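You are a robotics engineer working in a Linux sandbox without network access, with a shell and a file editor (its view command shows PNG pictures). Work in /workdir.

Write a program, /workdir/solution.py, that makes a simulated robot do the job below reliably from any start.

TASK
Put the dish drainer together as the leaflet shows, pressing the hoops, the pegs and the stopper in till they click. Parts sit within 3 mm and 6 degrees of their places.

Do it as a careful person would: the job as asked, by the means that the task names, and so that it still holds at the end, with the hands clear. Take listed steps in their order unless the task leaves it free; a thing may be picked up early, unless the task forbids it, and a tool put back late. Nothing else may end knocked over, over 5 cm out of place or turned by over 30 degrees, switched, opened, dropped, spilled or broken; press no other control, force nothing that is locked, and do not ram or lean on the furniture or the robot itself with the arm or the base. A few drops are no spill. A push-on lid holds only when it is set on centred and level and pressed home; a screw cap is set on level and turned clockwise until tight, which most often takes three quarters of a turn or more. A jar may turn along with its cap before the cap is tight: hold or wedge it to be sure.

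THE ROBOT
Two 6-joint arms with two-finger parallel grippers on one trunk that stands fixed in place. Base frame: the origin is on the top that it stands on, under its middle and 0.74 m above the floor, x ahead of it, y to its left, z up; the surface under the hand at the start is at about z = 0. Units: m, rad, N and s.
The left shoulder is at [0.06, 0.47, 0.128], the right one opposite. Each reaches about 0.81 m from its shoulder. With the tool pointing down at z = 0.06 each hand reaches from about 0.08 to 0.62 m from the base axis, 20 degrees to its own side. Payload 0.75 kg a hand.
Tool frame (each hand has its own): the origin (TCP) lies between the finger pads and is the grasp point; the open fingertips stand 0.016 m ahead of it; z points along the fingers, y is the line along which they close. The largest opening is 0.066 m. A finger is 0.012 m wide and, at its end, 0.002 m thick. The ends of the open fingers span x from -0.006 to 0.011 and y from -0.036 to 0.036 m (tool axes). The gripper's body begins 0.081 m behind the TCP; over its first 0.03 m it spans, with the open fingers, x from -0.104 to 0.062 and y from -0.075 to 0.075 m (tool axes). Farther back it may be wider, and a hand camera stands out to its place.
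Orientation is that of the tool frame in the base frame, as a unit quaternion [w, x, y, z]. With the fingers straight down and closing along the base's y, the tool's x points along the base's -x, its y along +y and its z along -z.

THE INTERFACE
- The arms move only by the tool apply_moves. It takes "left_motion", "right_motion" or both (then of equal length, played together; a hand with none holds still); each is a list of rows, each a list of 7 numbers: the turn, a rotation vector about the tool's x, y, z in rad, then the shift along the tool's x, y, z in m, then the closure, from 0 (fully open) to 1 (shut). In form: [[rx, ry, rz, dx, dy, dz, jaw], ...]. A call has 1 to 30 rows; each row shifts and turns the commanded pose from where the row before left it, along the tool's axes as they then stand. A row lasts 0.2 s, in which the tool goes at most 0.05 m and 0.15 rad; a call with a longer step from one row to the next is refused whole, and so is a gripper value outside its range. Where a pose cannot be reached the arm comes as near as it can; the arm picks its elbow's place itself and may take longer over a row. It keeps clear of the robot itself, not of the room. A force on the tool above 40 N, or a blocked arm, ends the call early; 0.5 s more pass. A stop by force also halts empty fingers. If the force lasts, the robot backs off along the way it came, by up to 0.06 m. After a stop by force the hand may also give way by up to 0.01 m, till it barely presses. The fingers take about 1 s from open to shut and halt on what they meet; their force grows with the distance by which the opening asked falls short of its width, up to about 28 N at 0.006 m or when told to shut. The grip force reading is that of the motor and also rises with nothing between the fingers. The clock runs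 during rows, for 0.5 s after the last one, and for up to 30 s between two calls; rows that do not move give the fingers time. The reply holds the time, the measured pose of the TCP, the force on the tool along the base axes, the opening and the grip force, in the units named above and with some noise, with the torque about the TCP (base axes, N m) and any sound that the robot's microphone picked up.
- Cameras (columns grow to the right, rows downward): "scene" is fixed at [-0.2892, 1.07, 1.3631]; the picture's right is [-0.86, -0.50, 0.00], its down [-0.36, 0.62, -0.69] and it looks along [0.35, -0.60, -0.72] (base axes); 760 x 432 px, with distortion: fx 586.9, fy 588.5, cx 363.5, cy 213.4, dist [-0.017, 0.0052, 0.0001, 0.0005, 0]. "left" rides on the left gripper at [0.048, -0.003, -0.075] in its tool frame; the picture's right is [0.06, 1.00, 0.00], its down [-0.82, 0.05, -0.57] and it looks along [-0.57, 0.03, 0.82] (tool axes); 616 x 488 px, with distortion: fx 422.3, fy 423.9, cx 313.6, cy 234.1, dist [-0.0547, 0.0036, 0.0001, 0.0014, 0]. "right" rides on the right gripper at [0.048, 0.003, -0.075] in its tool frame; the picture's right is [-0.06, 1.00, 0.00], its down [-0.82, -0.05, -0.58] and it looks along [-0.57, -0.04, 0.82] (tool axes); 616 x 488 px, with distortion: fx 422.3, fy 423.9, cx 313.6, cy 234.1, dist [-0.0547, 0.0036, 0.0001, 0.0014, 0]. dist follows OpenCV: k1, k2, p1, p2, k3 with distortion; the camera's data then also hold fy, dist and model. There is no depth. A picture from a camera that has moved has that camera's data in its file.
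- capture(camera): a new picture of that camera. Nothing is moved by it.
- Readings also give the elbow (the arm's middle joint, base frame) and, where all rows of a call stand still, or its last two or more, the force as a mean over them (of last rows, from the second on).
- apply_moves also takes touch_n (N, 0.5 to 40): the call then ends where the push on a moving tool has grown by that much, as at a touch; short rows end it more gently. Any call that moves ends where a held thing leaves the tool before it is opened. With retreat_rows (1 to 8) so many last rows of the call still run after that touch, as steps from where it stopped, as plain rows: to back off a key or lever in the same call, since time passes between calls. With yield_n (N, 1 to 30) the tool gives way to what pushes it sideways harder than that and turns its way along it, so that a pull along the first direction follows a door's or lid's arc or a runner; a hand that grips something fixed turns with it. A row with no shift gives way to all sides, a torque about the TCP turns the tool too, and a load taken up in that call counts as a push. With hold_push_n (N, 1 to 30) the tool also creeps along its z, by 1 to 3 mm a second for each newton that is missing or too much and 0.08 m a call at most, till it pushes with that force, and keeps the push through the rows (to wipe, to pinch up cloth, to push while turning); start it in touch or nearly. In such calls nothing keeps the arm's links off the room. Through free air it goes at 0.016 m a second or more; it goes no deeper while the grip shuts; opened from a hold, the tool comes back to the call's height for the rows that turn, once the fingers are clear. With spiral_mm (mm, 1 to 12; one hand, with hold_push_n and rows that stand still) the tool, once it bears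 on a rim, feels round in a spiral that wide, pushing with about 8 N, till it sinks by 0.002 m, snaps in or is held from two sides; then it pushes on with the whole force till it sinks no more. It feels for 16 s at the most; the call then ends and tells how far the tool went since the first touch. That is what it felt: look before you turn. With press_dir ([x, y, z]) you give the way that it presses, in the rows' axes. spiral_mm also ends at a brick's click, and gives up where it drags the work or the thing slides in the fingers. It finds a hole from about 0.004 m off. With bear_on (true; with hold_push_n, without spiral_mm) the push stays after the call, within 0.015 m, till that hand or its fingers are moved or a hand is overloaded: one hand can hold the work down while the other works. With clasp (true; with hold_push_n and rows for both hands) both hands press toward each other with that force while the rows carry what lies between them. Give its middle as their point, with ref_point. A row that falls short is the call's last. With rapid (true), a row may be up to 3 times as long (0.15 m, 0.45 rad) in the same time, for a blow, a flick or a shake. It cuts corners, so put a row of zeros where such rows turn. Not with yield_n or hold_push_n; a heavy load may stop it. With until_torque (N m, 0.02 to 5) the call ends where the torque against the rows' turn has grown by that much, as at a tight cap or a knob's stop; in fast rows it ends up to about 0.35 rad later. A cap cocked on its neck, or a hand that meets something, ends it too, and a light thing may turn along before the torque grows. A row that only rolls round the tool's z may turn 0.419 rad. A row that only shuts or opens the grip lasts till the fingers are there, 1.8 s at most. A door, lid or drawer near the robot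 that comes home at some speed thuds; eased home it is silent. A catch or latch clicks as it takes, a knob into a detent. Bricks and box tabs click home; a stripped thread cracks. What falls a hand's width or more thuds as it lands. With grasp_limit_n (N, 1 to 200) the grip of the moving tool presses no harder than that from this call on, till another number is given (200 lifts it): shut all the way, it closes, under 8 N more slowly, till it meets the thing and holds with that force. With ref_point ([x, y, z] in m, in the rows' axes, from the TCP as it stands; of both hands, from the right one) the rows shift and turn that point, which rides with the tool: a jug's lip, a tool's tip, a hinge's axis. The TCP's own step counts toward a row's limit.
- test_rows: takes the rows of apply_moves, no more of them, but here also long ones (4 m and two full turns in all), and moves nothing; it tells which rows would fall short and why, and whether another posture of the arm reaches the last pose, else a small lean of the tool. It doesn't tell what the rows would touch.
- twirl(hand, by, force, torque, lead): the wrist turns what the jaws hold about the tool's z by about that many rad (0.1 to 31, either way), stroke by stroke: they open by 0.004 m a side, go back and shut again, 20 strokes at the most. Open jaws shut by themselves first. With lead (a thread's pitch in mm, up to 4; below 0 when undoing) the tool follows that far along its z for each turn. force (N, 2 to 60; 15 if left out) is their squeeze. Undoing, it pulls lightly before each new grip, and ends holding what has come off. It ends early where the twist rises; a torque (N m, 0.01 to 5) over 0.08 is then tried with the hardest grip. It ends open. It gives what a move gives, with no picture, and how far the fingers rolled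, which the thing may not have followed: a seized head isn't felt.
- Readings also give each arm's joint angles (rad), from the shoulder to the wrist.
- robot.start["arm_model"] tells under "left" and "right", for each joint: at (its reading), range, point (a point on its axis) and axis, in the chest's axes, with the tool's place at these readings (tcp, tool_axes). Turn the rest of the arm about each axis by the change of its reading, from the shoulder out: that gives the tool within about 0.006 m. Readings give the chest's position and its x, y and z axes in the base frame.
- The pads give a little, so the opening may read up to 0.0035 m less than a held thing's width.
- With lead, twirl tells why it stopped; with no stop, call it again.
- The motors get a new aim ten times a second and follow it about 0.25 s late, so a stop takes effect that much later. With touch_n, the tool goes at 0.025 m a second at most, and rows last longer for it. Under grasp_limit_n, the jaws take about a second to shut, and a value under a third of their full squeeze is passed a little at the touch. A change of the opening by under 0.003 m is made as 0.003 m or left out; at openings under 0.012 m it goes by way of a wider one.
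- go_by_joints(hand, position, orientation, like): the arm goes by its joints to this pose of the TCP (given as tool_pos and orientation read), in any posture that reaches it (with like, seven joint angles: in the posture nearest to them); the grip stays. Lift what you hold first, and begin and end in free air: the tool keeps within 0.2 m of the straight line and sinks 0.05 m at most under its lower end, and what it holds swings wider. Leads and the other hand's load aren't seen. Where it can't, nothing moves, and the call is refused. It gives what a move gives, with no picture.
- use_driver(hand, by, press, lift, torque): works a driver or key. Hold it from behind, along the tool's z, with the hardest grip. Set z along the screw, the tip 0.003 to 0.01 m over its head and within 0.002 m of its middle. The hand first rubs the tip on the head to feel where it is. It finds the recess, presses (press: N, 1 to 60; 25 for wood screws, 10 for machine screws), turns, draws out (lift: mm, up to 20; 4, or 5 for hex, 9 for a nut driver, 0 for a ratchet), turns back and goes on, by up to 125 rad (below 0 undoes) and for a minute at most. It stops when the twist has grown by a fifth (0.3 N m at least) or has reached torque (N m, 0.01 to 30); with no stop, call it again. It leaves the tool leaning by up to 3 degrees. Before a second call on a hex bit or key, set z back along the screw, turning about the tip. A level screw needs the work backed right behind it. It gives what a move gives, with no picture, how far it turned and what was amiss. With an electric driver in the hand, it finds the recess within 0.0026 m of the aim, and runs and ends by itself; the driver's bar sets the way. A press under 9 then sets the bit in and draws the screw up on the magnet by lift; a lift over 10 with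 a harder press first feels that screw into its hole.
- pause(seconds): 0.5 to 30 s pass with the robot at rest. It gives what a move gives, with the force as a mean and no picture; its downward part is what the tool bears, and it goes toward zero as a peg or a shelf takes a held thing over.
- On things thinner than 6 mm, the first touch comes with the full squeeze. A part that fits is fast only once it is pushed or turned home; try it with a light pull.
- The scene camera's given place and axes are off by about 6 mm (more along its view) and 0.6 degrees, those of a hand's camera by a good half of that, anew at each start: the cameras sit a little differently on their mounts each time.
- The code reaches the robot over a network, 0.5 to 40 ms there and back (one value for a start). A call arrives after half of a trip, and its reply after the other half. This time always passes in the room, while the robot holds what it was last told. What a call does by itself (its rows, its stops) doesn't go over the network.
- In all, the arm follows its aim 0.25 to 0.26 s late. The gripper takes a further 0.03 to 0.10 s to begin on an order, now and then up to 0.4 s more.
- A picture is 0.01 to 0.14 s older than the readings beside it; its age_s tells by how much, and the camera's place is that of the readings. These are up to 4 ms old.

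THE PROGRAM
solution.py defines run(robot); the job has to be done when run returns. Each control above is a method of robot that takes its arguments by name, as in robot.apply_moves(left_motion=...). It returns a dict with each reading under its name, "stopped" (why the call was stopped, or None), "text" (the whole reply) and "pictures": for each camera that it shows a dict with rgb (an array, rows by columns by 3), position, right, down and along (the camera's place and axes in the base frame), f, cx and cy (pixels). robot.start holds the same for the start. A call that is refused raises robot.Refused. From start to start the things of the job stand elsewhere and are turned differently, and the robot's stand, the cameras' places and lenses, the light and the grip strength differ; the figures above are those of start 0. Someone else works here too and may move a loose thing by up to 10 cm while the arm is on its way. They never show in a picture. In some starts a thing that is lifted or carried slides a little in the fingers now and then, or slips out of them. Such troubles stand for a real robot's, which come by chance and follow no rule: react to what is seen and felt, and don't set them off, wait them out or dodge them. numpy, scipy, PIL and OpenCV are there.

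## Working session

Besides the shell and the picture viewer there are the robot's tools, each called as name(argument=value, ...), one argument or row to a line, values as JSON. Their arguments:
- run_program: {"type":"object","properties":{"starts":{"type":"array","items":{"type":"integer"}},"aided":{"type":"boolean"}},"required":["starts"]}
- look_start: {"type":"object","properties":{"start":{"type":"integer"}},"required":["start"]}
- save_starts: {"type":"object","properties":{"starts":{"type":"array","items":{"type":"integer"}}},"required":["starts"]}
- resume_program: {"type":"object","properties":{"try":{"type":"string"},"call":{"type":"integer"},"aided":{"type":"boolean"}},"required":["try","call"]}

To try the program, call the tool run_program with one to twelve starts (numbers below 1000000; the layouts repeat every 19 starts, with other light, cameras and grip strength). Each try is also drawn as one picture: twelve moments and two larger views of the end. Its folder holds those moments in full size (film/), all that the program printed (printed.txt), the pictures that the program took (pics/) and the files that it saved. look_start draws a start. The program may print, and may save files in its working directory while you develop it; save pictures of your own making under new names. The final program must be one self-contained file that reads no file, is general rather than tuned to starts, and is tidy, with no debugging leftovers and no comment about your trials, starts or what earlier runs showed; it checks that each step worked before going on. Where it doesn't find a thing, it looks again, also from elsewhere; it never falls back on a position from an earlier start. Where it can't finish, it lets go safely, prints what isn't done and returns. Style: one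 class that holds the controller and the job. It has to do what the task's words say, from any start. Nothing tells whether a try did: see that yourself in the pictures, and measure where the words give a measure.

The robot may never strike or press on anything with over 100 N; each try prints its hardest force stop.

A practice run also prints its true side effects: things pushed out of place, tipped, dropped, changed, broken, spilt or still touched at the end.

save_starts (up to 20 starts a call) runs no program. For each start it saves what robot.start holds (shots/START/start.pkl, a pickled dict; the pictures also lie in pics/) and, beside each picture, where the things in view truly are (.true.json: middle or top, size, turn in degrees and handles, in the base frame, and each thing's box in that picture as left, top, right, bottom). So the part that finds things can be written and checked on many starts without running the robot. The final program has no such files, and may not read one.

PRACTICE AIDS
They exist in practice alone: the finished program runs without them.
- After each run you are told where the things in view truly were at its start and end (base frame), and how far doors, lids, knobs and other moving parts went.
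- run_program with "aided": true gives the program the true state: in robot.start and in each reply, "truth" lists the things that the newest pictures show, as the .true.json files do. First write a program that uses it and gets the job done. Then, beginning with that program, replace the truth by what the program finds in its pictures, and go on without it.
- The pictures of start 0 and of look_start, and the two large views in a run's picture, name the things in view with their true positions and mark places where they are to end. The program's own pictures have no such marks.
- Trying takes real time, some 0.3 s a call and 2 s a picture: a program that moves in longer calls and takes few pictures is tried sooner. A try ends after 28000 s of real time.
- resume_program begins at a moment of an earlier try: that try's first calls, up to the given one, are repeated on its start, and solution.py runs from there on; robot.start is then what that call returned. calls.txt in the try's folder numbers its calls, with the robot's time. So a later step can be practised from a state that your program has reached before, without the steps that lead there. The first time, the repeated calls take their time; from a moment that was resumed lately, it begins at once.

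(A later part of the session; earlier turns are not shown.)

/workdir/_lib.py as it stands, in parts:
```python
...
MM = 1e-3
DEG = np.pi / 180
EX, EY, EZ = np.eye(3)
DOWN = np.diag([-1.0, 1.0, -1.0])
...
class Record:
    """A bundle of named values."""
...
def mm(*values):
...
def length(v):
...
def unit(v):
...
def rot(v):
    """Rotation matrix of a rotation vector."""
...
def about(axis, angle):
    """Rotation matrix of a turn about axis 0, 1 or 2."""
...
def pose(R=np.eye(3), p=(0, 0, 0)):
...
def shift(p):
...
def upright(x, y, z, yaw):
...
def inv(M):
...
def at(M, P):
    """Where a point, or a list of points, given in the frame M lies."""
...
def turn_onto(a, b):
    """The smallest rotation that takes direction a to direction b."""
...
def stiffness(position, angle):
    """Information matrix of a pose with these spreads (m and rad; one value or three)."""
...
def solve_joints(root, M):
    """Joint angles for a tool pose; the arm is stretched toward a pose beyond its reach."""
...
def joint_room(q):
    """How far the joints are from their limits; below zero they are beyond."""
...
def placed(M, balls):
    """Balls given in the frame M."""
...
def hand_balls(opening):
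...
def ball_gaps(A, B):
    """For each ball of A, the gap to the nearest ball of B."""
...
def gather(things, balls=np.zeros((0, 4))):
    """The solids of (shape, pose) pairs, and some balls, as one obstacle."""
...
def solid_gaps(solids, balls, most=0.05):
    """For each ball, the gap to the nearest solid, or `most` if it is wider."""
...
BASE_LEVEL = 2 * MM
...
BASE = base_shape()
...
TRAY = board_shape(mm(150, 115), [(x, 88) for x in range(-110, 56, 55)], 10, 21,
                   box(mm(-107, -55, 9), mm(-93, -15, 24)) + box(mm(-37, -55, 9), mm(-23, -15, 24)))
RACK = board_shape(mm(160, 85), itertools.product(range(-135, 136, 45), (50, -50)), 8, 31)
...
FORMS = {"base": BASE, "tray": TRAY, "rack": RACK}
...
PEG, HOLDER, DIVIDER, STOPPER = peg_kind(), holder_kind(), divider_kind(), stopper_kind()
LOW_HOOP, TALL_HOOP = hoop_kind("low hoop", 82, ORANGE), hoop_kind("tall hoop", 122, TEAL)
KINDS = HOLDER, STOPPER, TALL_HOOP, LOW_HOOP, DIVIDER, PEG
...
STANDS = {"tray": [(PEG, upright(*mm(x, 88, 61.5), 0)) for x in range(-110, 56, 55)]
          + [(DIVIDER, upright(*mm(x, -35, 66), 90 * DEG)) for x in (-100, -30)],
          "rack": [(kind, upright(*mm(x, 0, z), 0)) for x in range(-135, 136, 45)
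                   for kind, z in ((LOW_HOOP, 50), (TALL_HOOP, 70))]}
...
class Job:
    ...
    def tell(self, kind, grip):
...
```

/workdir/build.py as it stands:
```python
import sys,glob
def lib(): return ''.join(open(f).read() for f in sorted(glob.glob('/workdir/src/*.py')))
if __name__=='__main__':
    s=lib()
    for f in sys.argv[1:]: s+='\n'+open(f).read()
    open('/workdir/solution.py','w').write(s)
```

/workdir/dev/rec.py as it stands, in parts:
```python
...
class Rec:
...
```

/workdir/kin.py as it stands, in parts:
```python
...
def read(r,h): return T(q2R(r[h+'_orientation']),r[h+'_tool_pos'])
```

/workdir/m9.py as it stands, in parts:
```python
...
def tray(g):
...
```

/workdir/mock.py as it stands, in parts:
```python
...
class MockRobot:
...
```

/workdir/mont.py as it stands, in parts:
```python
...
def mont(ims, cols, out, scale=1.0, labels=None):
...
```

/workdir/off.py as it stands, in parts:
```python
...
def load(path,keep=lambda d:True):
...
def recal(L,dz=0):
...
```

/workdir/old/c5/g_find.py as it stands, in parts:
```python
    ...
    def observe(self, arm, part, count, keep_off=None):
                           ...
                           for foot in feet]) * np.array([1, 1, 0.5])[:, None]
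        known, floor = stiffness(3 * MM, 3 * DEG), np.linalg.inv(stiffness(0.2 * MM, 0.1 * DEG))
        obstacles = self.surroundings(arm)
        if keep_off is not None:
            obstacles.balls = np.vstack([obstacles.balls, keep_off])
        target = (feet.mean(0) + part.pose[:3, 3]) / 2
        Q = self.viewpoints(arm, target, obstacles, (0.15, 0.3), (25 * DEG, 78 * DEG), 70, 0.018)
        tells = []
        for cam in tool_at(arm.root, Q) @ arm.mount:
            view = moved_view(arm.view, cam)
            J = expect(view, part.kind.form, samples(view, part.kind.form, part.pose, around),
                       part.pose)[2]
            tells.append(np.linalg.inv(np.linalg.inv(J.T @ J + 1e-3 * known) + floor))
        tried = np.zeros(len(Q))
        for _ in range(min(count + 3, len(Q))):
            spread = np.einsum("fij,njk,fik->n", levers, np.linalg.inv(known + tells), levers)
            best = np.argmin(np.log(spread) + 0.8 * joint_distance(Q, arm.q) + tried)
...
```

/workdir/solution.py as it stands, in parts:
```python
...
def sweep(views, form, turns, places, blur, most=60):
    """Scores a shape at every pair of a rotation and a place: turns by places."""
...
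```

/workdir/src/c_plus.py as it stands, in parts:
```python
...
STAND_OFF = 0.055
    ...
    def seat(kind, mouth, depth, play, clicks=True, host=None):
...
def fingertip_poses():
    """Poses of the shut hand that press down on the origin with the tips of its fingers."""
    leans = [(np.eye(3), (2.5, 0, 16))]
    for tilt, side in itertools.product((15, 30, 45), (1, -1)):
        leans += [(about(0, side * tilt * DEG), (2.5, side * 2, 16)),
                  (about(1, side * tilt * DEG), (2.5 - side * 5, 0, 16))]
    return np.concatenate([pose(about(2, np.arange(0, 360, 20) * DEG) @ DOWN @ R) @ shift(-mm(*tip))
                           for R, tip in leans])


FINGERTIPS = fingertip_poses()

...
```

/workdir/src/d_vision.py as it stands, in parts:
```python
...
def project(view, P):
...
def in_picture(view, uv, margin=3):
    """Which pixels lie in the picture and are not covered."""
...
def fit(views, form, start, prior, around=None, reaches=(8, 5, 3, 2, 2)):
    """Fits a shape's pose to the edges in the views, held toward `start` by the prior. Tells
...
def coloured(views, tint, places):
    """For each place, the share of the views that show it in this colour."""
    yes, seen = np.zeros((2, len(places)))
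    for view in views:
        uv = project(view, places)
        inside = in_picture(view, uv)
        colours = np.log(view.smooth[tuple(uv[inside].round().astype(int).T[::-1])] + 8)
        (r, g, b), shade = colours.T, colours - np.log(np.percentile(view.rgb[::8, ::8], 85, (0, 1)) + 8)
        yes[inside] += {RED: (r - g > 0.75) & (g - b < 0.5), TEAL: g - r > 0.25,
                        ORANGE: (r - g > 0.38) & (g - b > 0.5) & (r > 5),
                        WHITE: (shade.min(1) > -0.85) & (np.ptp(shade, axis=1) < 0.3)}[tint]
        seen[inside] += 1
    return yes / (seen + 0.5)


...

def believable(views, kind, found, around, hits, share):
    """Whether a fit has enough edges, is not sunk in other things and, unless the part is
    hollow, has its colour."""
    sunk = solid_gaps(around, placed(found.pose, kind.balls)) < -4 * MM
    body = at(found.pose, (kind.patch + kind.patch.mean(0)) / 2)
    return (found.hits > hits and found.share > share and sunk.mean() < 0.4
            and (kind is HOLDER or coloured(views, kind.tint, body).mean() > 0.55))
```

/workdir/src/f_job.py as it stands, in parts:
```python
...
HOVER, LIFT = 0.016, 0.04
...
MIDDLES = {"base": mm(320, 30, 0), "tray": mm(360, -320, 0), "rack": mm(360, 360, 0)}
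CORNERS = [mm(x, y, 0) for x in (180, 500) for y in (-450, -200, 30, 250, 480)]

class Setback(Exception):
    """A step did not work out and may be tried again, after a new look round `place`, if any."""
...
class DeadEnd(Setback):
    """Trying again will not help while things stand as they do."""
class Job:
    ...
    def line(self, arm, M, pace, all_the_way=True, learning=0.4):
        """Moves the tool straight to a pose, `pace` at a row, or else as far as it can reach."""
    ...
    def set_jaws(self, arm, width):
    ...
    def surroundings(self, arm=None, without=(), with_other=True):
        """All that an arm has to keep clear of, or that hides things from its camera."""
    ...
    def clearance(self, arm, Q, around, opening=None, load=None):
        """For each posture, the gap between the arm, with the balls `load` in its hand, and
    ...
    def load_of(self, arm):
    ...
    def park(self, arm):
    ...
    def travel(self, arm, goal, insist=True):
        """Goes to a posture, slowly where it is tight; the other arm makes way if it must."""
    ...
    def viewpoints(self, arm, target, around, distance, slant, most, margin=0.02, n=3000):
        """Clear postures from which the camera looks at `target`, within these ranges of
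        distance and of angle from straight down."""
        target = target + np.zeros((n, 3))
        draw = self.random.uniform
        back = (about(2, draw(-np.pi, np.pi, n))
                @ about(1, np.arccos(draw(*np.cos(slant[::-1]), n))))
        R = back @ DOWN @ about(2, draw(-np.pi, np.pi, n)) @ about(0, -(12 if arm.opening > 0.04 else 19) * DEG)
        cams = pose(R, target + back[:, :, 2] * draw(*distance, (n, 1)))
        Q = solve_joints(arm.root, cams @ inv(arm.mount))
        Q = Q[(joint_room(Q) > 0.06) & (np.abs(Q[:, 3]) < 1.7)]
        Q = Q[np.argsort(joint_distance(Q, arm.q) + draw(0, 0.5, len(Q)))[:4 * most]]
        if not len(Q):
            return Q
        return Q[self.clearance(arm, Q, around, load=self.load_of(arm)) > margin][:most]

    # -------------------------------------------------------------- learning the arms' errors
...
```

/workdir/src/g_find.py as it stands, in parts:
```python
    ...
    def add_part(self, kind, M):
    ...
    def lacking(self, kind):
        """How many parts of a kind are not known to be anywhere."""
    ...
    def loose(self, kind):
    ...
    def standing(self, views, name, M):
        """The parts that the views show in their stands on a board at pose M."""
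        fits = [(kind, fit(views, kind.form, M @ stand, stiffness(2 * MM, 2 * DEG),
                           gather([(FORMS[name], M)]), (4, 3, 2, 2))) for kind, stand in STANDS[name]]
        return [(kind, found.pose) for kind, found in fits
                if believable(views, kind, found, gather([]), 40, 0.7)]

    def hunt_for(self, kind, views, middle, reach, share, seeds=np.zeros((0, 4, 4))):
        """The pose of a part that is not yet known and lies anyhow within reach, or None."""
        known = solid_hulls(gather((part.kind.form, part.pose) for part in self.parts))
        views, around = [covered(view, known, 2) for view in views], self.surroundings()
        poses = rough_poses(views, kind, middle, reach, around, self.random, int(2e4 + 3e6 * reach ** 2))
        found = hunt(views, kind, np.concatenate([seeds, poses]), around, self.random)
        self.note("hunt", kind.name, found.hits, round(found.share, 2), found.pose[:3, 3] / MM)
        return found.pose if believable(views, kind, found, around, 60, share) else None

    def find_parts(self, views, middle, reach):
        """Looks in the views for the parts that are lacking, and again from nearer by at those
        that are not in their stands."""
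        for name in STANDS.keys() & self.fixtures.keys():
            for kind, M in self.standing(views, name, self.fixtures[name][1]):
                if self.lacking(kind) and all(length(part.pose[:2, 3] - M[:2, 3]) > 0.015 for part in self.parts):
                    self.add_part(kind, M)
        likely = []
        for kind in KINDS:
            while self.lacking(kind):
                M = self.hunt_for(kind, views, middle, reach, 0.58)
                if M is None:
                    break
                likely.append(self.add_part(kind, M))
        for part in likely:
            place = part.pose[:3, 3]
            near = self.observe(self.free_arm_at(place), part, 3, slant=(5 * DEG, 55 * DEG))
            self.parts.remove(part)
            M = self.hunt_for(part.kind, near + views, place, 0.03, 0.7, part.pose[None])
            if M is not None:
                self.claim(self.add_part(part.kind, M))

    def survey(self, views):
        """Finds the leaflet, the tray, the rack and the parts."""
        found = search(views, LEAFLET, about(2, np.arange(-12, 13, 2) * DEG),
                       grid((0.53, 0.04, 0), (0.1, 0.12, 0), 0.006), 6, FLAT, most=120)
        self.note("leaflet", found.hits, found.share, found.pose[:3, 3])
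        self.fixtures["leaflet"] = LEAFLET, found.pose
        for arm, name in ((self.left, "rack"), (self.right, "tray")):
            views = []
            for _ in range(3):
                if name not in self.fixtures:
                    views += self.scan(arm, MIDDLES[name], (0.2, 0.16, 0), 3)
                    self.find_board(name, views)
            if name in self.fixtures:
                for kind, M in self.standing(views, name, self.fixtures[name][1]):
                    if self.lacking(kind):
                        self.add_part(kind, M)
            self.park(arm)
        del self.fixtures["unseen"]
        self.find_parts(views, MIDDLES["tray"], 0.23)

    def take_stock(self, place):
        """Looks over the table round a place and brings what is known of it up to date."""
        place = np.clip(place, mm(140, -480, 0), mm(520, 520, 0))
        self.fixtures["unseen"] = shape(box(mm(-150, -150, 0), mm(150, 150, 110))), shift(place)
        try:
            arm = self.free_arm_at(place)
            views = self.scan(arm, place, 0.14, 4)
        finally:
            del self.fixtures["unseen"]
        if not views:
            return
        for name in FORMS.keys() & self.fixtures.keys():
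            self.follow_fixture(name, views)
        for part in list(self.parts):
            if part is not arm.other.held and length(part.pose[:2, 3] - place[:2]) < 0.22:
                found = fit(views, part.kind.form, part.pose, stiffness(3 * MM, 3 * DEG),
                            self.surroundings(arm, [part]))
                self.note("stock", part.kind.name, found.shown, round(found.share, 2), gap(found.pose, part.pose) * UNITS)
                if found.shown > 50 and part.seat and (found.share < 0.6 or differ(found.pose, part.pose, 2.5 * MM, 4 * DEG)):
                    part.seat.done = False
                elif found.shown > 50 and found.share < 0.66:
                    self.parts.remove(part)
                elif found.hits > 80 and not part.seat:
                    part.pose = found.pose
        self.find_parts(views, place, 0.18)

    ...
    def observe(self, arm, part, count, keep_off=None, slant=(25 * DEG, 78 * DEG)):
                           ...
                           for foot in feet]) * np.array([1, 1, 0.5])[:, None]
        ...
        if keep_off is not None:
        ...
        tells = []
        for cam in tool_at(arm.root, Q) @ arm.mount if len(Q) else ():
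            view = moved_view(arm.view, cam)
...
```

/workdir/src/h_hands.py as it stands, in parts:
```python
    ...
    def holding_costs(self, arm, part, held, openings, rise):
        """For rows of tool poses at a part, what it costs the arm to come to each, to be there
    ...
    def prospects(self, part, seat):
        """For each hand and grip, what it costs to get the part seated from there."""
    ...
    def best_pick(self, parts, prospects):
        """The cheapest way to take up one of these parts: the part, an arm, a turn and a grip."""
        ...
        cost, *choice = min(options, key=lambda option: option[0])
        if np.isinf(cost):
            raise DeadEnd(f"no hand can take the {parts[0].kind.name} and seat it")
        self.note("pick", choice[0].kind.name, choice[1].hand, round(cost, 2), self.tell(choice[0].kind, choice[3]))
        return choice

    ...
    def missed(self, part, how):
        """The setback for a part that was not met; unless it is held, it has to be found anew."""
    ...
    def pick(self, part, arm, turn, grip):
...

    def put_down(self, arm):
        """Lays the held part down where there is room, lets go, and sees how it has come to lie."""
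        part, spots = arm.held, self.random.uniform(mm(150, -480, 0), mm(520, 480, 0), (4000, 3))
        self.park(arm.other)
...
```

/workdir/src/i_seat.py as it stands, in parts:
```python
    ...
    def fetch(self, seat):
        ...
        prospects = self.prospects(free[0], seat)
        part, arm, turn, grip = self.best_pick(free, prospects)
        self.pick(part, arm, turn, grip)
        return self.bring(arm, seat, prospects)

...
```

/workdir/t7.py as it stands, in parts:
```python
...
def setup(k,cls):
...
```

```bash
cd /workdir; cat > t13.py <<'EOF'
from off import *
for run in sys.argv[1:]:
    txt=open('runs/'+run+'/printed.txt').read().split('\n'); n0=int([l for l in txt if 'leaflet' in l][0].split()[0]); n1=int([l for l in txt if 'board rack' in l][0].split()[0])
    L=load('runs/'+run,lambda d:n0<d['n']<=n1); V=L['V']; recal(L)
    M=L['fixtures']['rack']; ims=[]
    for kind,st in STANDS['rack']:
        f=fit(V,kind.form,M@st,stiffness(2*MM,2*DEG),gather([(RACK,M)]),(4,3,2,2))
        if kind is LOW_HOOP and f.share>.7:
            body=at(f.pose,(kind.patch+kind.patch.mean(0))/2)
            o=[]
            for v in V:
                uv=project(v,body); k=in_picture(v,uv)
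                if k.any(): o.append((np.median(v.smooth[tuple(uv[k].round().astype(int).T[::-1])],0).round(), round(coloured([v],kind.tint,body).mean()*1.5,2)))
            print(run,'%.2f'%coloured(V,kind.tint,body).mean(),*o)
cv2.imwrite('v/x.png',mont([v.rgb[:,:,::-1] for v in V],3))
EOF
python3 t13.py 009_start5 009_start4 009_start20; cat mont.py
```

```text
009_start5 0.85 (array([245., 126.,  60.], dtype=float32), np.float64(1.0)) (array([187.,  87.,  33.], dtype=float32), np.float64(1.0)) (array([181.,  88.,  36.], dtype=float32), np.float64(0.83)) (array([254., 139.,  71.], dtype=float32), np.float64(1.0))
009_start5 0.89 (array([246., 126.,  59.], dtype=float32), np.float64(0.77)) (array([253., 138.,  73.], dtype=float32), np.float64(1.0)) (array([204.,  98.,  40.], dtype=float32), np.float64(1.0)) (array([200., 101.,  46.], dtype=float32), np.float64(0.92)) (array([255., 141.,  70.], dtype=float32), np.float64(1.0))
009_start5 0.86 (array([254., 132.,  69.], dtype=float32), np.float64(1.0)) (array([254., 150.,  85.], dtype=float32), np.float64(0.75)) (array([232., 117.,  55.], dtype=float32), np.float64(1.0)) (array([211., 110.,  56.], dtype=float32), np.float64(1.0)) (array([254., 132.,  60.], dtype=float32), np.float64(1.0))
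009_start5 0.87 (array([232., 118.,  55.], dtype=float32), np.float64(1.0)) (array([254., 149.,  86.], dtype=float32), np.float64(0.78)) (array([251., 136.,  77.], dtype=float32), np.float64(0.97)) (array([217., 118.,  65.], dtype=float32), np.float64(0.98)) (array([231., 114.,  46.], dtype=float32), np.float64(1.0))
009_start4 0.57 (array([182., 101.,  44.], dtype=float32), np.float64(1.0)) (array([244., 142.,  73.], dtype=float32), np.float64(1.0)) (array([254., 178., 112.], dtype=float32), np.float64(0.33)) (array([251., 162., 103.], dtype=float32), np.float64(0.44)) (array([223., 135.,  81.], dtype=float32), np.float64(0.38)) (array([253., 164., 104.], dtype=float32), np.float64(0.48))
009_start4 0.61 (array([192., 108.,  50.], dtype=float32), np.float64(1.0)) (array([247., 145.,  77.], dtype=float32), np.float64(1.0)) (array([254., 179., 115.], dtype=float32), np.float64(0.44)) (array([252., 161.,  99.], dtype=float32), np.float64(0.48)) (array([229., 142.,  85.], dtype=float32), np.float64(0.5)) (array([251., 153.,  90.], dtype=float32), np.float64(0.53))
009_start4 0.71 (array([214., 123.,  64.], dtype=float32), np.float64(1.0)) (array([241., 141.,  75.], dtype=float32), np.float64(1.0)) (array([240., 140.,  73.], dtype=float32), np.float64(0.61)) (array([217., 125.,  66.], dtype=float32), np.float64(0.36)) (array([230., 129.,  63.], dtype=float32), np.float64(0.92))
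009_start4 0.77 (array([224., 131.,  76.], dtype=float32), np.float64(0.7)) (array([212., 117.,  53.], dtype=float32), np.float64(1.0)) (array([191., 106.,  48.], dtype=float32), np.float64(0.75)) (array([209., 114.,  51.], dtype=float32), np.float64(1.0))
009_start20 0.39 (array([236., 153.,  95.], dtype=float32), np.float64(0.47)) (array([252., 156.,  89.], dtype=float32), np.float64(0.52))
009_start20 0.49 (array([233., 145.,  85.], dtype=float32), np.float64(0.5)) (array([230., 143.,  84.], dtype=float32), np.float64(0.5)) (array([238., 145.,  80.], dtype=float32), np.float64(0.7)) (array([254., 158.,  95.], dtype=float32), np.float64(0.48)) (array([214., 122.,  59.], dtype=float32), np.float64(0.22))
009_start20 0.69 (array([246., 154.,  92.], dtype=float32), np.float64(0.47)) (array([232., 143.,  82.], dtype=float32), np.float64(0.38)) (array([224., 133.,  70.], dtype=float32), np.float64(1.0)) (array([230., 134.,  63.], dtype=float32), np.float64(0.41)) (array([251., 153.,  89.], dtype=float32), np.float64(0.52)) (array([234., 144.,  80.], dtype=float32), np.float64(1.0))
009_start20 0.92 (array([241., 144.,  76.], dtype=float32), np.float64(1.0)) (array([224., 131.,  67.], dtype=float32), np.float64(1.0)) (array([212., 123.,  61.], dtype=float32), np.float64(1.0)) (array([199., 112.,  48.], dtype=float32), np.float64(0.97)) (array([245., 147.,  85.], dtype=float32), np.float64(1.0)) (array([228., 136.,  72.], dtype=float32), np.float64(1.0))
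import cv2, numpy as np, sys
def mont(ims, cols, out, scale=1.0, labels=None):
    ims=[cv2.imread(i) if isinstance(i,str) else i for i in ims]
    ims=[cv2.resize(i,None,fx=scale,fy=scale,interpolation=cv2.INTER_CUBIC if scale>1 else cv2.INTER_AREA) for i in ims]
    h=max(i.shape[0] for i in ims); w=max(i.shape[1] for i in ims)
    rows=(len(ims)+cols-1)//cols
    M=np.zeros((rows*h,cols*w,3),np.uint8)
    for k,i in enumerate(ims):
        if i.ndim==2: i=cv2.cvtColor(i,cv2.COLOR_GRAY2BGR)
        i=i.copy()
        if labels: cv2.putText(i,str(labels[k]),(4,16),0,0.55,(0,0,255),2)
        M[k//cols*h:k//cols*h+i.shape[0],k%cols*w:k%cols*w+i.shape[1]]=i
    cv2.imwrite(out,M)
if __name__=='__main__':
    out,cols,scale=sys.argv[1],int(sys.argv[2]),float(sys.argv[3])
    mont(sys.argv[4:],cols,out,scale,[s.split('/')[-1][:-4] for s in sys.argv[4:]])Traceback (most recent call last):
  File "/workdir/t13.py", line 15, in <module>
    cv2.imwrite('v/x.png',mont([v.rgb[:,:,::-1] for v in V],3))
                          ~~~~^^^^^^^^^^^^^^^^^^^^^^^^^^^^^^^^
TypeError: mont() missing 1 required positional argument: 'out'
```

```bash
cd /workdir; cat > t14.py <<'EOF'
from off import *
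for run in sorted(glob.glob('runs/00[89]_*'))+sorted(glob.glob('shots/*')):
    F=sorted(glob.glob(run+'/pics/*_right.png'))[:14]
    a=b=n=0
    for f in F:
        im=np.log(cv2.GaussianBlur(cv2.imread(f).astype(np.float32),(0,0),.7)+8); B,G,R=im[...,0],im[...,1],im[...,2]
        a+=((R-G>.38)&(G-B>.5)&(R>5)).mean(); b+=((R-G>.3)&(G-B>.38)&(R-B>.76)&(R>5)).mean(); n+=1
    if n: print(run.split('/')[-1],'%.3f %.3f'%(a/n,b/n),end=' | ')
EOF
python3 t14.py
```

```text
008_start0 0.000 0.001 | 008_start1 0.001 0.001 | 008_start11 0.000 0.001 | 008_start2 0.000 0.000 | 008_start3 0.001 0.001 | 008_start6 0.000 0.000 | 009_start0 0.000 0.000 | 009_start11 0.000 0.000 | 009_start2 0.000 0.000 | 009_start20 0.000 0.000 | 009_start3 0.000 0.001 | 009_start4 0.000 0.000 | 009_start5 0.000 0.000 | 009_start6 0.000 0.000 | 009_start7 0.000 0.000 | 009_start8 0.000 0.000 | 0 0.000 0.000 | 1 0.000 0.000 | 10 0.000 0.000 | 11 0.000 0.000 | 12 0.000 0.000 | 13 0.000 0.000 | 14 0.000 0.000 | 15 0.000 0.000 | 16 0.000 0.000 | 17 0.000 0.000 | 18 0.000 0.000 | 2 0.000 0.000 | 3 0.000 0.000 | 4 0.000 0.000 | 5 0.000 0.000 | 6 0.000 0.000 | 7 0.000 0.000 | 8 0.000 0.000 | 9 0.000 0.000 | 
```

```bash
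cd /workdir; cat t7.py; echo ------; cat t8.py; echo -----; cat dev/e6.py
```

```text
from mock import *
exec(open('dev/rec.py').read())
LAG*=0
TR=pickle.load(open('truth19.pkl','rb'))
NAMES={'glass peg':PEG,'low plate hoop':LOW_HOOP,'tall plate hoop':TALL_HOOP,'cutlery holder':HOLDER,'cutlery divider':DIVIDER}
def setup(k,cls):
    job=cls(Rec(MockRobot(k))); T=TR[k]; rng=np.random.default_rng(k)
    for arm in job.arms: job.regain_aim(arm)
    b=[t for t in T if 'base' in t['name']][0]; job.base=upright(*b['centre'][:2],BASE_LEVEL,b['yaw']*DEG); del job.fixtures['unseen']
    far=at(job.base,np.array([(x,y,0) for x in(-1,1) for y in(-1,1)])*np.r_[BASE_HALF,0])[:,0].max()
    job.fixtures['leaflet']=LEAFLET,upright(max(far+.022,.48),b['centre'][1],0,0)
    def row(n): 
        C=np.array(sorted([t['centre'] for t in T if n in t['name']])); return C,np.arctan2(*(C[-1]-C[0])[1::-1])
    C,a=row('peg'); tray=upright(*C[0,:2],0,a)@shift(mm(110,-88,0)); job.fixtures['tray']=TRAY,tray
    C,a=row('hoop'); rack=upright(*C[0,:2],0,a)@shift(mm(135,0,0)); job.fixtures['rack']=RACK,rack
    add=lambda kind,M: job.parts.append(Record(kind=kind,pose=M,in_hand=None,setting=0.,seat=None))
    for kind,M in STANDS['tray']: add(kind,tray@M)
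    for i in range(7): kind,M=STANDS['rack'][2*i+(i>3)]; add(kind,rack@M)
    H=[t for t in T if 'holder' in t['name']]
    for t in H: add(HOLDER,upright(*t['centre'],t['yaw']*DEG)@pose(about(0,t['tilt']*DEG)))
    for kind,n,z,R in((HOLDER,2-len(H),.057,np.eye(3)),(STOPPER,1,.0215,about(1,110*DEG))):
        while n:
            M=tray@shift((rng.uniform(-.13,.16),rng.uniform(-.1,.1),z))@pose(about(2,rng.uniform(0,7))@R)
            if solid_gaps(gather([(p.kind.form,p.pose) for p in job.parts]),placed(M,kind.balls)).min()>.008: add(kind,M); n-=1
    return job
class M(Dev):
    def route(s,arm,goal,around):
        w=super().route(arm,goal,around)
        if w is None and 0:
            ld=s.load_of(arm)
            for q in(arm.q,goal):
                S=np.vstack([q,s.stations(arm,q)]); print(tool_at(arm.root,q)[:3,2:].T.ravel(),q,'\n room',joint_room(S),'\n gap',s.clearance(arm,S,around,load=ld)*1e3)
        return w
    def refit(s,*a,**k): return True
    def look(s,arm): return arm.view
    def set_jaws(s,arm,w,**o): super().set_jaws(arm,w or s.w,**o)
    def take(s,arm,part,grip): s.w=part.kind.widths[grip]; super().take(arm,part,grip)
    def note(s,*w):
        if w[0]=='pick': s.line_.append('%s %s %.1f t%s'%(w[1][:4],w[2][0],w[3],w[4].split()[-1]))
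        if w[0]=='pass': s.line_[-1]+=' >%s t%s'%(w[1][0],w[3].split()[-1])
if __name__=='__main__':
  for k in map(int,sys.argv[1:]):
    job=setup(k,M); job.line_=[]; t=time.time()
    for step in job.steps:
        for seat in step:
            free=[p for p in job.parts if p.kind is seat.kind and p.seat is None]; part=free[0]
            try:
                pr=job.prospects(free[0],seat); part,arm,turn,grip=job.best_pick(free,pr); job.pick(part,arm,turn,grip); arm=job.bring(arm,seat,pr)
                job.line(arm,job.tool_over(arm,seat,0)); job.draw_back(arm)
            except Setback as e:
                job.line_.append('!!'+str(e))
                for a in job.arms: a.held=None; job.follow(a,np.linspace(a.q,HOME[a.hand],40))
            part.seat=seat; seat.part=part; part.pose=job.seat_pose(seat)
    print(k,'yaw %.0f'%(yaw_of(job.base)/DEG),'%.0fs'%(time.time()-t),job.robot.n,' | '.join(job.line_),flush=True)
------
from t7 import *
LAG_BY_LEVER*=0
class N(M):
    def note(s,*w):
        if w[0] in('pick','pass','fingertips','blocked','check'): print(s.robot.n,*w)
    def anchor(s,*a): pass
    def look(s,arm): return moved_view(arm.view,arm.tool@arm.mount)
    def press_home(s,seat):
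        s.w=0
        try: super().press_home(seat)
        except Setback: seat.home=True
    def press(s,arm,*a):
        if arm.held: s.line(arm,s.tool_over(arm,s.now,0))
        return False
for k in map(int,sys.argv[1:]):
    job=setup(k,N); S=job.steps; t=time.time()
    for seat in (S[0][0],S[1][3],S[2][0],S[4][0],S[5][0]):
        job.now=seat; job.fill(seat); print('done',seat.kind.name,job.robot.n,time.time()-t)
-----
DROP_LAYOUTS=[3,7,8]
BASES=np.array([[0.387, 0.067, -0.094], [0.271, 0.025, 0.175], [0.282, 0.068, 0.012], [0.34, 0.019, -0.086], [0.373, 0.055, -0.093], [0.378, 0.081, -0.091], [0.255, 0.068, 0.083], [0.295, 0.059, -0.025], [0.381, 0.073, -0.086], [0.382, 0.052, -0.091], [0.357, 0.052, 0.084], [0.382, 0.07, -0.095], [0.303, 0.07, -0.004], [0.392, 0.048, -0.089], [0.383, 0.063, -0.091], [0.327, -0.001, -0.093], [0.303, 0.067, -0.019], [0.386, 0.062, -0.087], [0.282, -0.013, -0.171]])
def layout(job):
    b=[t for t in job.robot.start['truth'] if 'base' in t['name']][0]
    return int(np.argmin(length(BASES-np.r_[b['centre'][:2],b['yaw']/1000])))
def exp(job):
    k=layout(job); print('layout',k)
    if k not in DROP_LAYOUTS: return job.run()
    for arm in job.arms: job.regain_aim(arm)
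    job.survey(job.calibrate()); S=job.steps; rng=np.random.default_rng(k)
    for seat in (S[1][1],S[2][1],S[0][0],S[3][1],S[1][2],S[4][0],S[5][0],S[2][2],S[1][0],S[3][0],S[5][1],S[4][1]):
        try:
            free=[p for p in job.parts if p.kind is seat.kind]
            if not free: continue
            zero={h:np.where(np.isfinite(seat.kind.setting),0,1)+np.arccos(-seat.kind.tools[:,2,2].clip(-1,1)) for h in HANDS}
            part,arm,turn,grip=job.best_pick(free,zero); job.pick(part,arm,turn,grip)
            a=part.pose[:3,3]; b=(job.base@(seat.host.place if seat.host else np.eye(4))@seat.place)[:3,3]; t=rng.choice([0,rng.uniform(.1,1),rng.uniform(.5,1)])
            p=a+t*(b-a); p[2]=a[2]+(0.0 if t==0 else rng.uniform(.03,.08))
            if t: job.travel(arm,solve_joints(arm.root,shift(p-a)@arm.tool))
            print('DROP',seat.kind.name,part.pose[:3,3],t); job.forget(part); arm.held=None; job.set_jaws(arm,part.width+0.012); job.line(arm,arm.tool@shift(-0.04*EZ))
            job.fixtures['cover%d'%job.robot.n]=shape(box(mm(-100,-100,0),mm(100,100,70))),shift(np.r_[p[:2],0])
            middle=np.r_[p[:2],0]; job.last_seen=None; w=job.left if middle[1]>0 else job.right; job.park(w.other); job.set_jaws(w,OPEN)
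            job.tag='drop%d %s'%(job.robot.n,seat.kind.name); job.scan(w,grid(middle+mm(0,0,30),0.14,0.02),4); job.tag=''
            job.fixtures={k:v for k,v in job.fixtures.items() if 'cover' not in k}
        except Setback as e:
            print('SETBACK',e); job.last_seen=None
            try:
                job.recover()
                for arm in job.arms:
                    if arm.held: job.forget(arm.held); job.draw_back(arm,arm.held.width)
            except Setback as e: print('SETBACK',e)
```

```bash
cd /workdir; cat > t15.py <<'EOF'
from off import *
TR=pickle.load(open('truth19.pkl','rb'))
for k in range(19):
    print(k,[(np.round(t['centre'],3).tolist(),t.get('yaw'),t.get('tilt')) for t in TR[k] if 'stopper' in t['name']])
txt=open('runs/009_start11/printed.txt').read().split('\n'); n1=int([l for l in txt if 'board tray' in l][0].split()[0]); n0=int([l for l in txt if 'board rack' in l][0].split()[0])
print([l for l in txt if 'found' in l and 'hoop' not in l])
L=load('runs/009_start11',lambda d:n0<d['n']<=n1); V=L['V']
mont([v.rgb[:,:,::-1] for v in V][:4],2,'v/x.png',1.0)
EOF
python3 t15.py
```

```text
0 []
1 []
2 []
3 []
4 []
5 []
6 []
7 []
8 []
9 []
10 []
11 [([0.314, -0.327, 0.021], 18.0, 109)]
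12 []
13 []
14 []
15 []
16 []
17 []
18 []
['68 203s found peg [ 0.27 -0.19  0.06] [ 0. -0.  1.]', '68 203s found peg [ 0.32 -0.19  0.06] [ 0. -0.  1.]', '68 203s found peg [ 0.38 -0.19  0.06] [-0. -0.  1.]', '68 203s found peg [ 0.43 -0.19  0.06] [-0.  0.  1.]', '68 203s found divider [ 0.27 -0.31  0.06] [ 0.01 -0.    1.  ]', '68 203s found divider [ 0.34 -0.31  0.06] [ 0. -0.  1.]', '69 230s found holder [ 0.43 -0.26  0.06] [ 0.01 -0.02  1.  ]', '69 253s found holder [ 0.51 -0.41  0.05] [ 0.01 -0.16  0.99]', '69 261s found stopper [ 0.32 -0.33  0.02] [ 0.85 -0.4  -0.35]']
```

View /workdir/v/x.png

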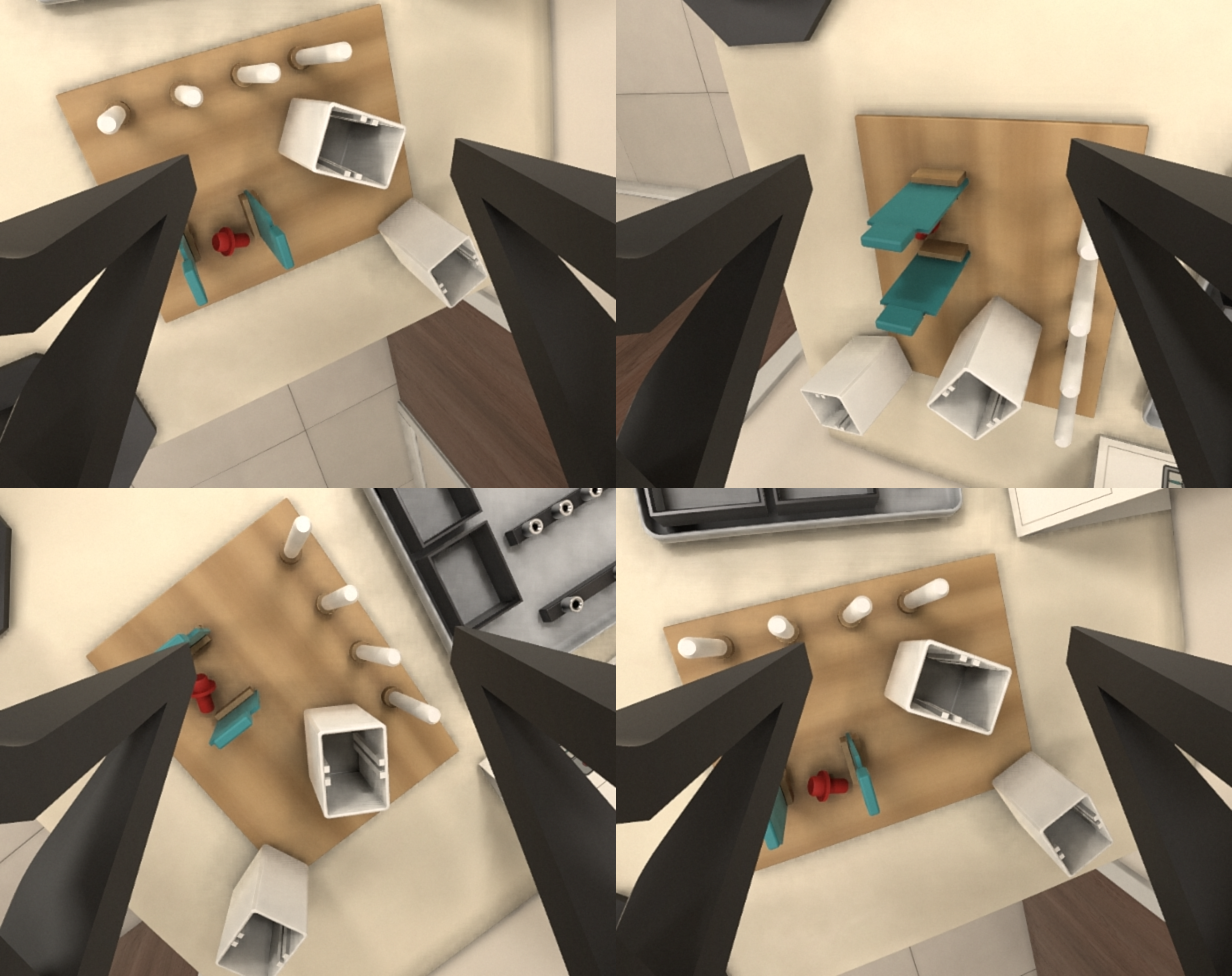

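```bash
cd /workdir; python3 - <<'EOF'
import re
def sub(p,a,b,n=1):
    s=open(p).read(); assert s.count(a)>=1,(p,a); open(p,'w').write(s.replace(a,b) if n==0 else s.replace(a,b,n))
sub('src/d_vision.py',"ORANGE: (r - g > 0.38) & (g - b > 0.5) & (r > 5),","ORANGE: (r - g > 0.3) & (g - b > 0.38) & (r - b > 0.76) & (r > 4.9),")
sub('src/d_vision.py',"def believable(views, kind, found, around, hits, share):","def believable(views, kind, found, around, hits, share, colour=0.55):")
sub('src/d_vision.py',"body).mean() > 0.55))","body).mean() > colour))")
sub('src/g_find.py',"gather([]), 40, 0.7)]","gather([]), 40, 0.7, 0.25)]")
sub('src/f_job.py',"""        if not len(Q):
            return Q
        return Q[self.clearance(arm, Q, around, load=self.load_of(arm)) > margin][:most]
""","""        if len(Q):
            Q = Q[self.clearance(arm, Q, around, load=self.load_of(arm)) > margin][:most]
        if not len(Q):
            raise Setback(f"the {arm.hand} camera finds no place to look from")
        return Q
""")
sub('src/g_find.py',"""            if not len(Q):
                break
            sees""","""            sees""")
sub('src/g_find.py',"""        if not views:
            return
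""","")
sub('src/g_find.py',"@ arm.mount if len(Q) else ():","@ arm.mount:")
sub('src/g_find.py',"""        for name in STANDS.keys() & self.fixtures.keys():
            for kind, M in self.standing(views, name, self.fixtures[name][1]):
                if self.lacking(kind) and all(length(part.pose[:2, 3] - M[:2, 3]) > 0.015 for part in self.parts):
                    self.add_part(kind, M)
        likely = []
""","""        self.add_standing(views)
        likely = []
""")
sub('src/g_find.py',"""    def hunt_for(""","""    def add_standing(self, views):
        for name in sorted(STANDS.keys() & self.fixtures.keys()):
            for kind, M in self.standing(views, name, self.fixtures[name][1]):
                new = all(length(part.pose[:2, 3] - M[:2, 3]) > 0.015 for part in self.parts)
                if new and self.lacking(kind):
                    self.add_part(kind, M)

    def hunt_for(""")
sub('src/g_find.py',"""            if name in self.fixtures:
                for kind, M in self.standing(views, name, self.fixtures[name][1]):
                    if self.lacking(kind):
                        self.add_part(kind, M)
""","""            self.add_standing(views)
""")
sub('src/g_find.py',"for name in FORMS.keys() & self.fixtures.keys():","for name in sorted(FORMS.keys() & self.fixtures.keys()):")
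sub('t7.py',"job.base=upright(*b['centre'][:2],BASE_LEVEL,b['yaw']*DEG)","job.fixtures['base']=BASE,upright(*b['centre'][:2],BASE_LEVEL,b['yaw']*DEG)")
sub('t7.py',"job.parts.append(Record(kind=kind,pose=M,in_hand=None,setting=0.,seat=None))","job.add_part(kind,M)")
sub('t7.py',"job=cls(Rec(MockRobot(k)));","job=cls(Rec(MockRobot(k))); job.line_=[];")
EOF
cat > t16.py <<'EOF'
from t7 import *
L=pickle.load(open('runs/009_start11/log.pkl','rb'))
job=setup(11,M); job.parts=[]; job.fixtures['tray']=TRAY,L['fixtures']['tray']
KN={k.name:k for k in KINDS}
for n,P in L['views'][-1]['parts']: job.add_part(KN[n],P)
print([p.kind.name for p in job.parts])
txt=open('runs/009_start11/printed.txt').read()
if not job.loose(STOPPER):
    job.add_part(HOLDER,upright(.43,-.26,.057,0)); job.add_part(STOPPER,pose(turn_onto(EZ,unit(np.array([.85,-.4,-.35]))),(.3145,-.327,.0205)))
part=job.loose(STOPPER)[0]; k=STOPPER; arm=job.right
print(at(inv(L['fixtures']['tray']),part.pose[:3,3])/MM, (inv(L['fixtures']['tray'])@part.pose)[:3,2])
held=((part.pose@k.turns)[:,None]@k.tools)
around=job.surroundings(without=[part])
gaps=np.min([solid_gaps(around,placed(held@shift(-b*EZ),hand_balls(k.openings))).min(-1) for b in(0,.02,.05)],0)
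room=joint_room(solve_joints(arm.root,held))
for i in np.argsort(-gaps,axis=None)[:12]:
    t,g=np.unravel_index(i,gaps.shape); print('%.1f room %.2f'%(gaps[t,g]/MM,room[t,g]),job.tell(k,g),held[t,g,:3,2])
EOF
python3 t16.py
```

```text
['tall hoop', 'tall hoop', 'tall hoop', 'low hoop', 'low hoop', 'low hoop', 'low hoop', 'peg', 'peg', 'peg', 'peg', 'divider', 'divider', 'holder', 'holder', 'stopper']
[-60.32 -52.14  21.88] [ 0.85 -0.4  -0.35]
-0.6 room 0.46 w34 at [-12.    1.5   0. ] tilt 90 [-0.2   0.38 -0.91]
-0.8 room 0.26 w34 at [-12.   -1.5   0. ] tilt 90 [-0.01  0.64 -0.77]
-0.8 room 0.11 w28 at [ 10.05   0.   -10.14] tilt 105 [ 0.21  0.51 -0.83]
-1.1 room -0.26 w28 at [  9.27   0.   -13.04] tilt 105 [ 0.21  0.51 -0.83]
-1.9 room 0.27 w34 at [-12.    1.5   0. ] tilt 90 [-0.01  0.64 -0.77]
-2.2 room 0.11 w28 at [10.05  0.   -6.14] tilt 105 [ 0.21  0.51 -0.83]
-2.5 room 0.11 w34 at [-12.    1.5   0. ] tilt 90 [ 0.17  0.83 -0.54]
-2.5 room -0.24 w28 at [ 9.27  0.   -9.04] tilt 105 [ 0.21  0.51 -0.83]
-2.7 room 0.65 w28 at [  7.91   0.   -15.3 ] tilt 120 [-0.03 -0.66 -0.75]
-2.7 room 0.45 w34 at [-12.   -1.5   0. ] tilt 90 [-0.2   0.38 -0.91]
-2.7 room 0.18 w28 at [ 2.74  0.   -9.44] tilt 165 [ 0.72 -0.37 -0.58]
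-2.8 room 0.59 w28 at [ 9.41  0.   -8.7 ] tilt 120 [ 0.02 -0.42 -0.91]
```

```bash
cd /workdir; cat > t17.py <<'EOF'
from off import *
for run in sorted(glob.glob('runs/00[89]_*')):
    L=pickle.load(open(run+'/log.pkl','rb'))
    if 'tray' not in L.get('fixtures',{}): continue
    T=inv(L['fixtures']['tray']); txt=open(run+'/printed.txt').read().split('\n')
    o=[]
    for l in txt:
        if 'found stopper' in l or 'found holder' in l:
            v=np.array([float(x) for x in l.replace('[',' ').replace(']',' ').split()[4:10]]); o.append('%s %s %s'%(l.split()[3][0],(at(T,v[:3])/MM).round(),T[:3,:3]@v[3:]))
    print(run[5:],*o[:3])
EOF
python3 t17.py
```

```text
Traceback (most recent call last):
  File "/workdir/t17.py", line 3, in <module>
    L=pickle.load(open(run+'/log.pkl','rb'))
                  ~~~~^^^^^^^^^^^^^^^^^^^^^
FileNotFoundError: [Errno 2] No such file or directory: 'runs/008_start0/log.pkl'
```

```bash
cd /workdir; sed -i 's/00\[89\]_\*/009_*/' t17.py; python3 t17.py; ls runs/008_start0 runs/009_start0; du -sh runs; df -h /workdir | tail -1
```

```text
009_start0 h [ 67. -51.  60.] [0.01 0.01 1.  ] h [ -54. -139.   50.] [ 0.01 -0.17  0.99] s [29. 49. 20.] [ 0.5   0.78 -0.36]
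009_start11 h [54. 17. 61.] [ 0.01 -0.02  1.  ] h [ 135. -133.   52.] [ 0.01 -0.16  0.99] s [-55. -53.  21.] [ 0.85 -0.4  -0.35]
009_start2 h [   4. -133.   50.] [ 0.01 -0.25  0.97] h [164. -93.  51.] [0.17 0.   0.99] s [94. 97. 20.] [-0.85  0.41 -0.32]
009_start20 h [116.  14.  60.] [ 0.01 -0.    1.  ] h [143. -77.  60.] [-0.    0.01  1.  ] s [-14.  38.  20.] [-0.07  0.93 -0.36]
009_start3 h [  52. -131.   51.] [ 0.   -0.17  0.99] h [ -48. -132.   51.] [-0.01 -0.17  0.99] s [150.  30.  21.] [ 0.64  0.3  -0.71]
009_start4 h [  -7. -112.   59.] [ 0.01 -0.    1.  ] h [111.  32.  59.] [-0.   -0.02  1.  ] s [-40.  20.  19.] [-0.34 -0.88 -0.34]
009_start5 h [143.  54.  60.] [-0.01 -0.01  1.  ] h [ -67. -136.   50.] [ 0.01 -0.2   0.98] s [133. -66.  19.] [ 0.12  0.92 -0.36]
009_start6 h [129.   1.  61.] [ 0. -0.  1.] h [ 35. -16.  61.] [ 0. -0.  1.] s [135. 121.  21.] [-0.42  0.56 -0.72]
009_start7 h [ 40. -71.  60.] [-0.01 -0.    1.  ] h [142.   7.  60.] [-0.   -0.01  1.  ] s [-28.  50.  20.] [-0.11 -0.94 -0.32]
009_start8 h [128. -83.  61.] [-0. -0.  1.] h [133.  28.  61.] [0.01 0.   1.  ] s [148. 119.  21.] [-0.16 -0.33  0.93]
runs/008_start0:
calls.txt
film
film.png
pics
printed.txt
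solution.py

runs/009_start0:
calls.txt
film
film.png
log.pkl
pics
printed.txt
solution.py
1.1G	runs
/dev/vda        252G  2.6G   79G   4% /
```

```bash
cd /workdir; python3 - <<'EOF'
def sub(p,a,b,n=1):
    s=open(p).read(); assert s.count(a)>=1,(p,a); open(p,'w').write(s.replace(a,b) if n==0 else s.replace(a,b,n))
sub('src/h_hands.py','''    def put_down(self, arm):''','''    def sweep(self, part, n=1500):
        """Pushes a part that no hand can take toward free room with the tips of the shut fingers."""
        around, body = self.surroundings(without=[part]), placed(part.pose, part.kind.balls)
        middle, draw = part.pose[:3, 3], self.random.uniform
        ways = about(2, draw(0, 2 * np.pi, n))[:, 0]
        behind = np.min((body[:, :3] - middle) @ ways.T - body[:, 3:], 0) - 5 * MM
        R = rot(draw(-0.8, 0.8, (n, 3)) * (1, 1, 0)) @ about(2, draw(0, 2 * np.pi, n)) @ DOWN
        tips = middle + ways * behind[:, None] - 4 * MM * EZ
        moves = shift(np.linspace(0, 1, 4)[:, None, None] * ways * draw(0.03, 0.06, (n, 1)))
        tools, ends = moves @ pose(R, tips) @ shift(-FINGERTIP), at(moves[-1], middle)
        free = solid_gaps(around, placed(moves[1:], body - mm(0, 0, 0, 4))).min((0, 2)) > 0
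        free &= ball_gaps(placed(tools[0], hand_balls(0)), body).min(1) > 1 * MM
        free &= np.all((ends[:, :2] > TABLE[0, :2]) & (ends[:, :2] < TABLE[1, :2]), 1)
        tools, room = tools[:, free], solid_gaps(around, np.c_[ends[free] + 0.05 * EZ, np.zeros(free.sum())])
        costs = np.array([self.holding_costs(arm, part, tools, 0 * room, LIFT).max(0) - 60 * room
                          for arm in self.arms]) if free.any() else np.full(1, np.inf)
        if np.isinf(costs.min()):
            raise DeadEnd(f"no hand can get at the {part.kind.name}")
        side, best = np.unravel_index(costs.argmin(), costs.shape)
        arm, first, last = self.arms[side], tools[0, best], tools[-1, best]
        self.note("sweep", arm.hand, round(costs.min(), 2), room[best], first[:3, 2], (last - first)[:3, 3] / MM)
        self.park(arm.other)
        self.set_jaws(arm, 0)
        self.travel(arm, solve_joints(arm.root, first @ shift(-STAND_OFF * EZ)))
        self.line(arm, first, 0.005)
        self.line(arm, last, 0.002)
        self.line(arm, last @ shift(-STAND_OFF * EZ), 0.008)
        raise self.missed(part, "has been pushed out into the open")

    def put_down(self, arm):''')
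sub('src/h_hands.py',"self.random.uniform(mm(150, -480, 0), mm(520, 480, 0), (4000, 3))","self.random.uniform(*TABLE, (4000, 3))")
sub('src/g_find.py',"np.clip(place, mm(140, -480, 0), mm(520, 520, 0))","np.clip(place, *TABLE)")
sub('src/f_job.py',"CORNERS = [","TABLE = np.array([mm(140, -480, 0), mm(530, 490, 0)])\nCORNERS = [")
sub('src/c_plus.py',"""    leans = [(np.eye(3), (2.5, 0, 16))]
    for tilt, side in itertools.product((15, 30, 45), (1, -1)):
        leans += [(about(0, side * tilt * DEG), (2.5, side * 2, 16)),
                  (about(1, side * tilt * DEG), (2.5 - side * 5, 0, 16))]
    return np.concatenate([pose(about(2, np.arange(0, 360, 20) * DEG) @ DOWN @ R) @ shift(-mm(*tip))
                           for R, tip in leans])


FINGERTIPS""","""    leans = [(np.eye(3), FINGERTIP)]
    for tilt, side in itertools.product((15, 30, 45), (1, -1)):
        leans += [(about(0, side * tilt * DEG), FINGERTIP + side * mm(0, 2, 0)),
                  (about(1, side * tilt * DEG), FINGERTIP - side * mm(5, 0, 0))]
    return np.concatenate([pose(about(2, np.arange(0, 360, 20) * DEG) @ DOWN @ R) @ shift(-tip)
                           for R, tip in leans])


FINGERTIP = mm(2.5, 0, 16)
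FINGERTIPS""")
sub('src/h_hands.py','''        if np.isinf(cost):
            raise DeadEnd(f"no hand can take the {parts[0].kind.name} and seat it")
''','''        if np.isinf(cost):
            return None
''')
sub('src/i_seat.py',"""        part, arm, turn, grip = self.best_pick(free, prospects)
        self.pick(part, arm, turn, grip)
""","""        if all(np.isinf(costs.min()) for costs in prospects.values()):
            raise DeadEnd(f"no hand can get at the {seat.kind.name}'s seat")
        choice = self.best_pick(free, prospects)
        if choice is None:
            self.sweep(free[0])
            raise self.missed(free[0], "had to be pushed out into the open")
        part, arm, turn, grip = choice
        self.pick(part, arm, turn, grip)
""")
sub('src/h_hands.py','''        raise self.missed(part, "has been pushed out into the open")
''','')
EOF
cat > t18.py <<'EOF'
from t7 import *
class N(M):
    def note(s,*w):
        if w[0] in('sweep',): print('   ',*w)
        if w[0]=='pick': s.cost=w[3]
cost=[]
for k in map(int,sys.argv[1:]):
    job=setup(k,N); rng=np.random.default_rng(k); seat=job.seats[0]; part=job.loose(STOPPER)[0]; tray=job.fixtures['tray'][1]
    pr=job.prospects(part,seat); n=0
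    while n<12:
        P=tray@shift((rng.uniform(-.14,.15),rng.uniform(-.11,.115),.0215))@pose(about(2,rng.uniform(0,7))@about(1,110*DEG))
        if solid_gaps(job.surroundings(without=[part]),placed(shift(mm(0,0,3))@P,STOPPER.balls)).min()<0: continue
        n+=1; part.pose=P
        if job.best_pick([part],pr): cost.append(job.cost); continue
        cost.append(np.inf); print(k,'blocked at',(at(inv(tray),P[:3,3])/MM).round(),(inv(tray)@P)[:3,2])
        t=time.time()
        try: job.sweep(part); job.park(job.right)
        except Setback as e: print('    !!',e)
print(np.sort(cost).round(1))
EOF
(python3 t18.py 0 1 2 3 4 5 > o1.txt 2>&1 & python3 t18.py 6 7 8 9 10 11 > o2.txt 2>&1; wait); cat o1.txt o2.txt
```

```text
0 blocked at [36. 54. 21.] [-0.74 -0.58 -0.34]
    sweep right -1.3 0.02509892291598479 [-0.43  0.11 -0.9 ] [-34.59   2.24   0.  ]
Traceback (most recent call last):
  File "/workdir/t18.py", line 17, in <module>
    try: job.sweep(part); job.park(job.right)
         ~~~~~~~~~^^^^^^
  File "/workdir/_lib.py", line 1819, in sweep
    self.set_jaws(arm, 0)
    ~~~~~~~~~~~~~^^^^^^^^
  File "/workdir/t7.py", line 36, in set_jaws
    def set_jaws(s,arm,w,**o): super().set_jaws(arm,w or s.w,**o)
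                                                         ^^^
AttributeError: 'N' object has no attribute 'w'
6 blocked at [43. 37. 21.] [-0.5  -0.79 -0.34]
    !! no hand can get at the stopper
6 blocked at [-115.   55.   21.] [ 0.79 -0.51 -0.34]
    sweep right -2.47 0.048035209088519625 [ 0.57 -0.16 -0.81] [ 45.06 -18.63   0.  ]
Traceback (most recent call last):
  File "/workdir/t18.py", line 17, in <module>
    try: job.sweep(part); job.park(job.right)
         ~~~~~~~~~^^^^^^
  File "/workdir/_lib.py", line 1819, in sweep
    self.set_jaws(arm, 0)
    ~~~~~~~~~~~~~^^^^^^^^
  File "/workdir/t7.py", line 36, in set_jaws
    def set_jaws(s,arm,w,**o): super().set_jaws(arm,w or s.w,**o)
                                                         ^^^
AttributeError: 'N' object has no attribute 'w'
```

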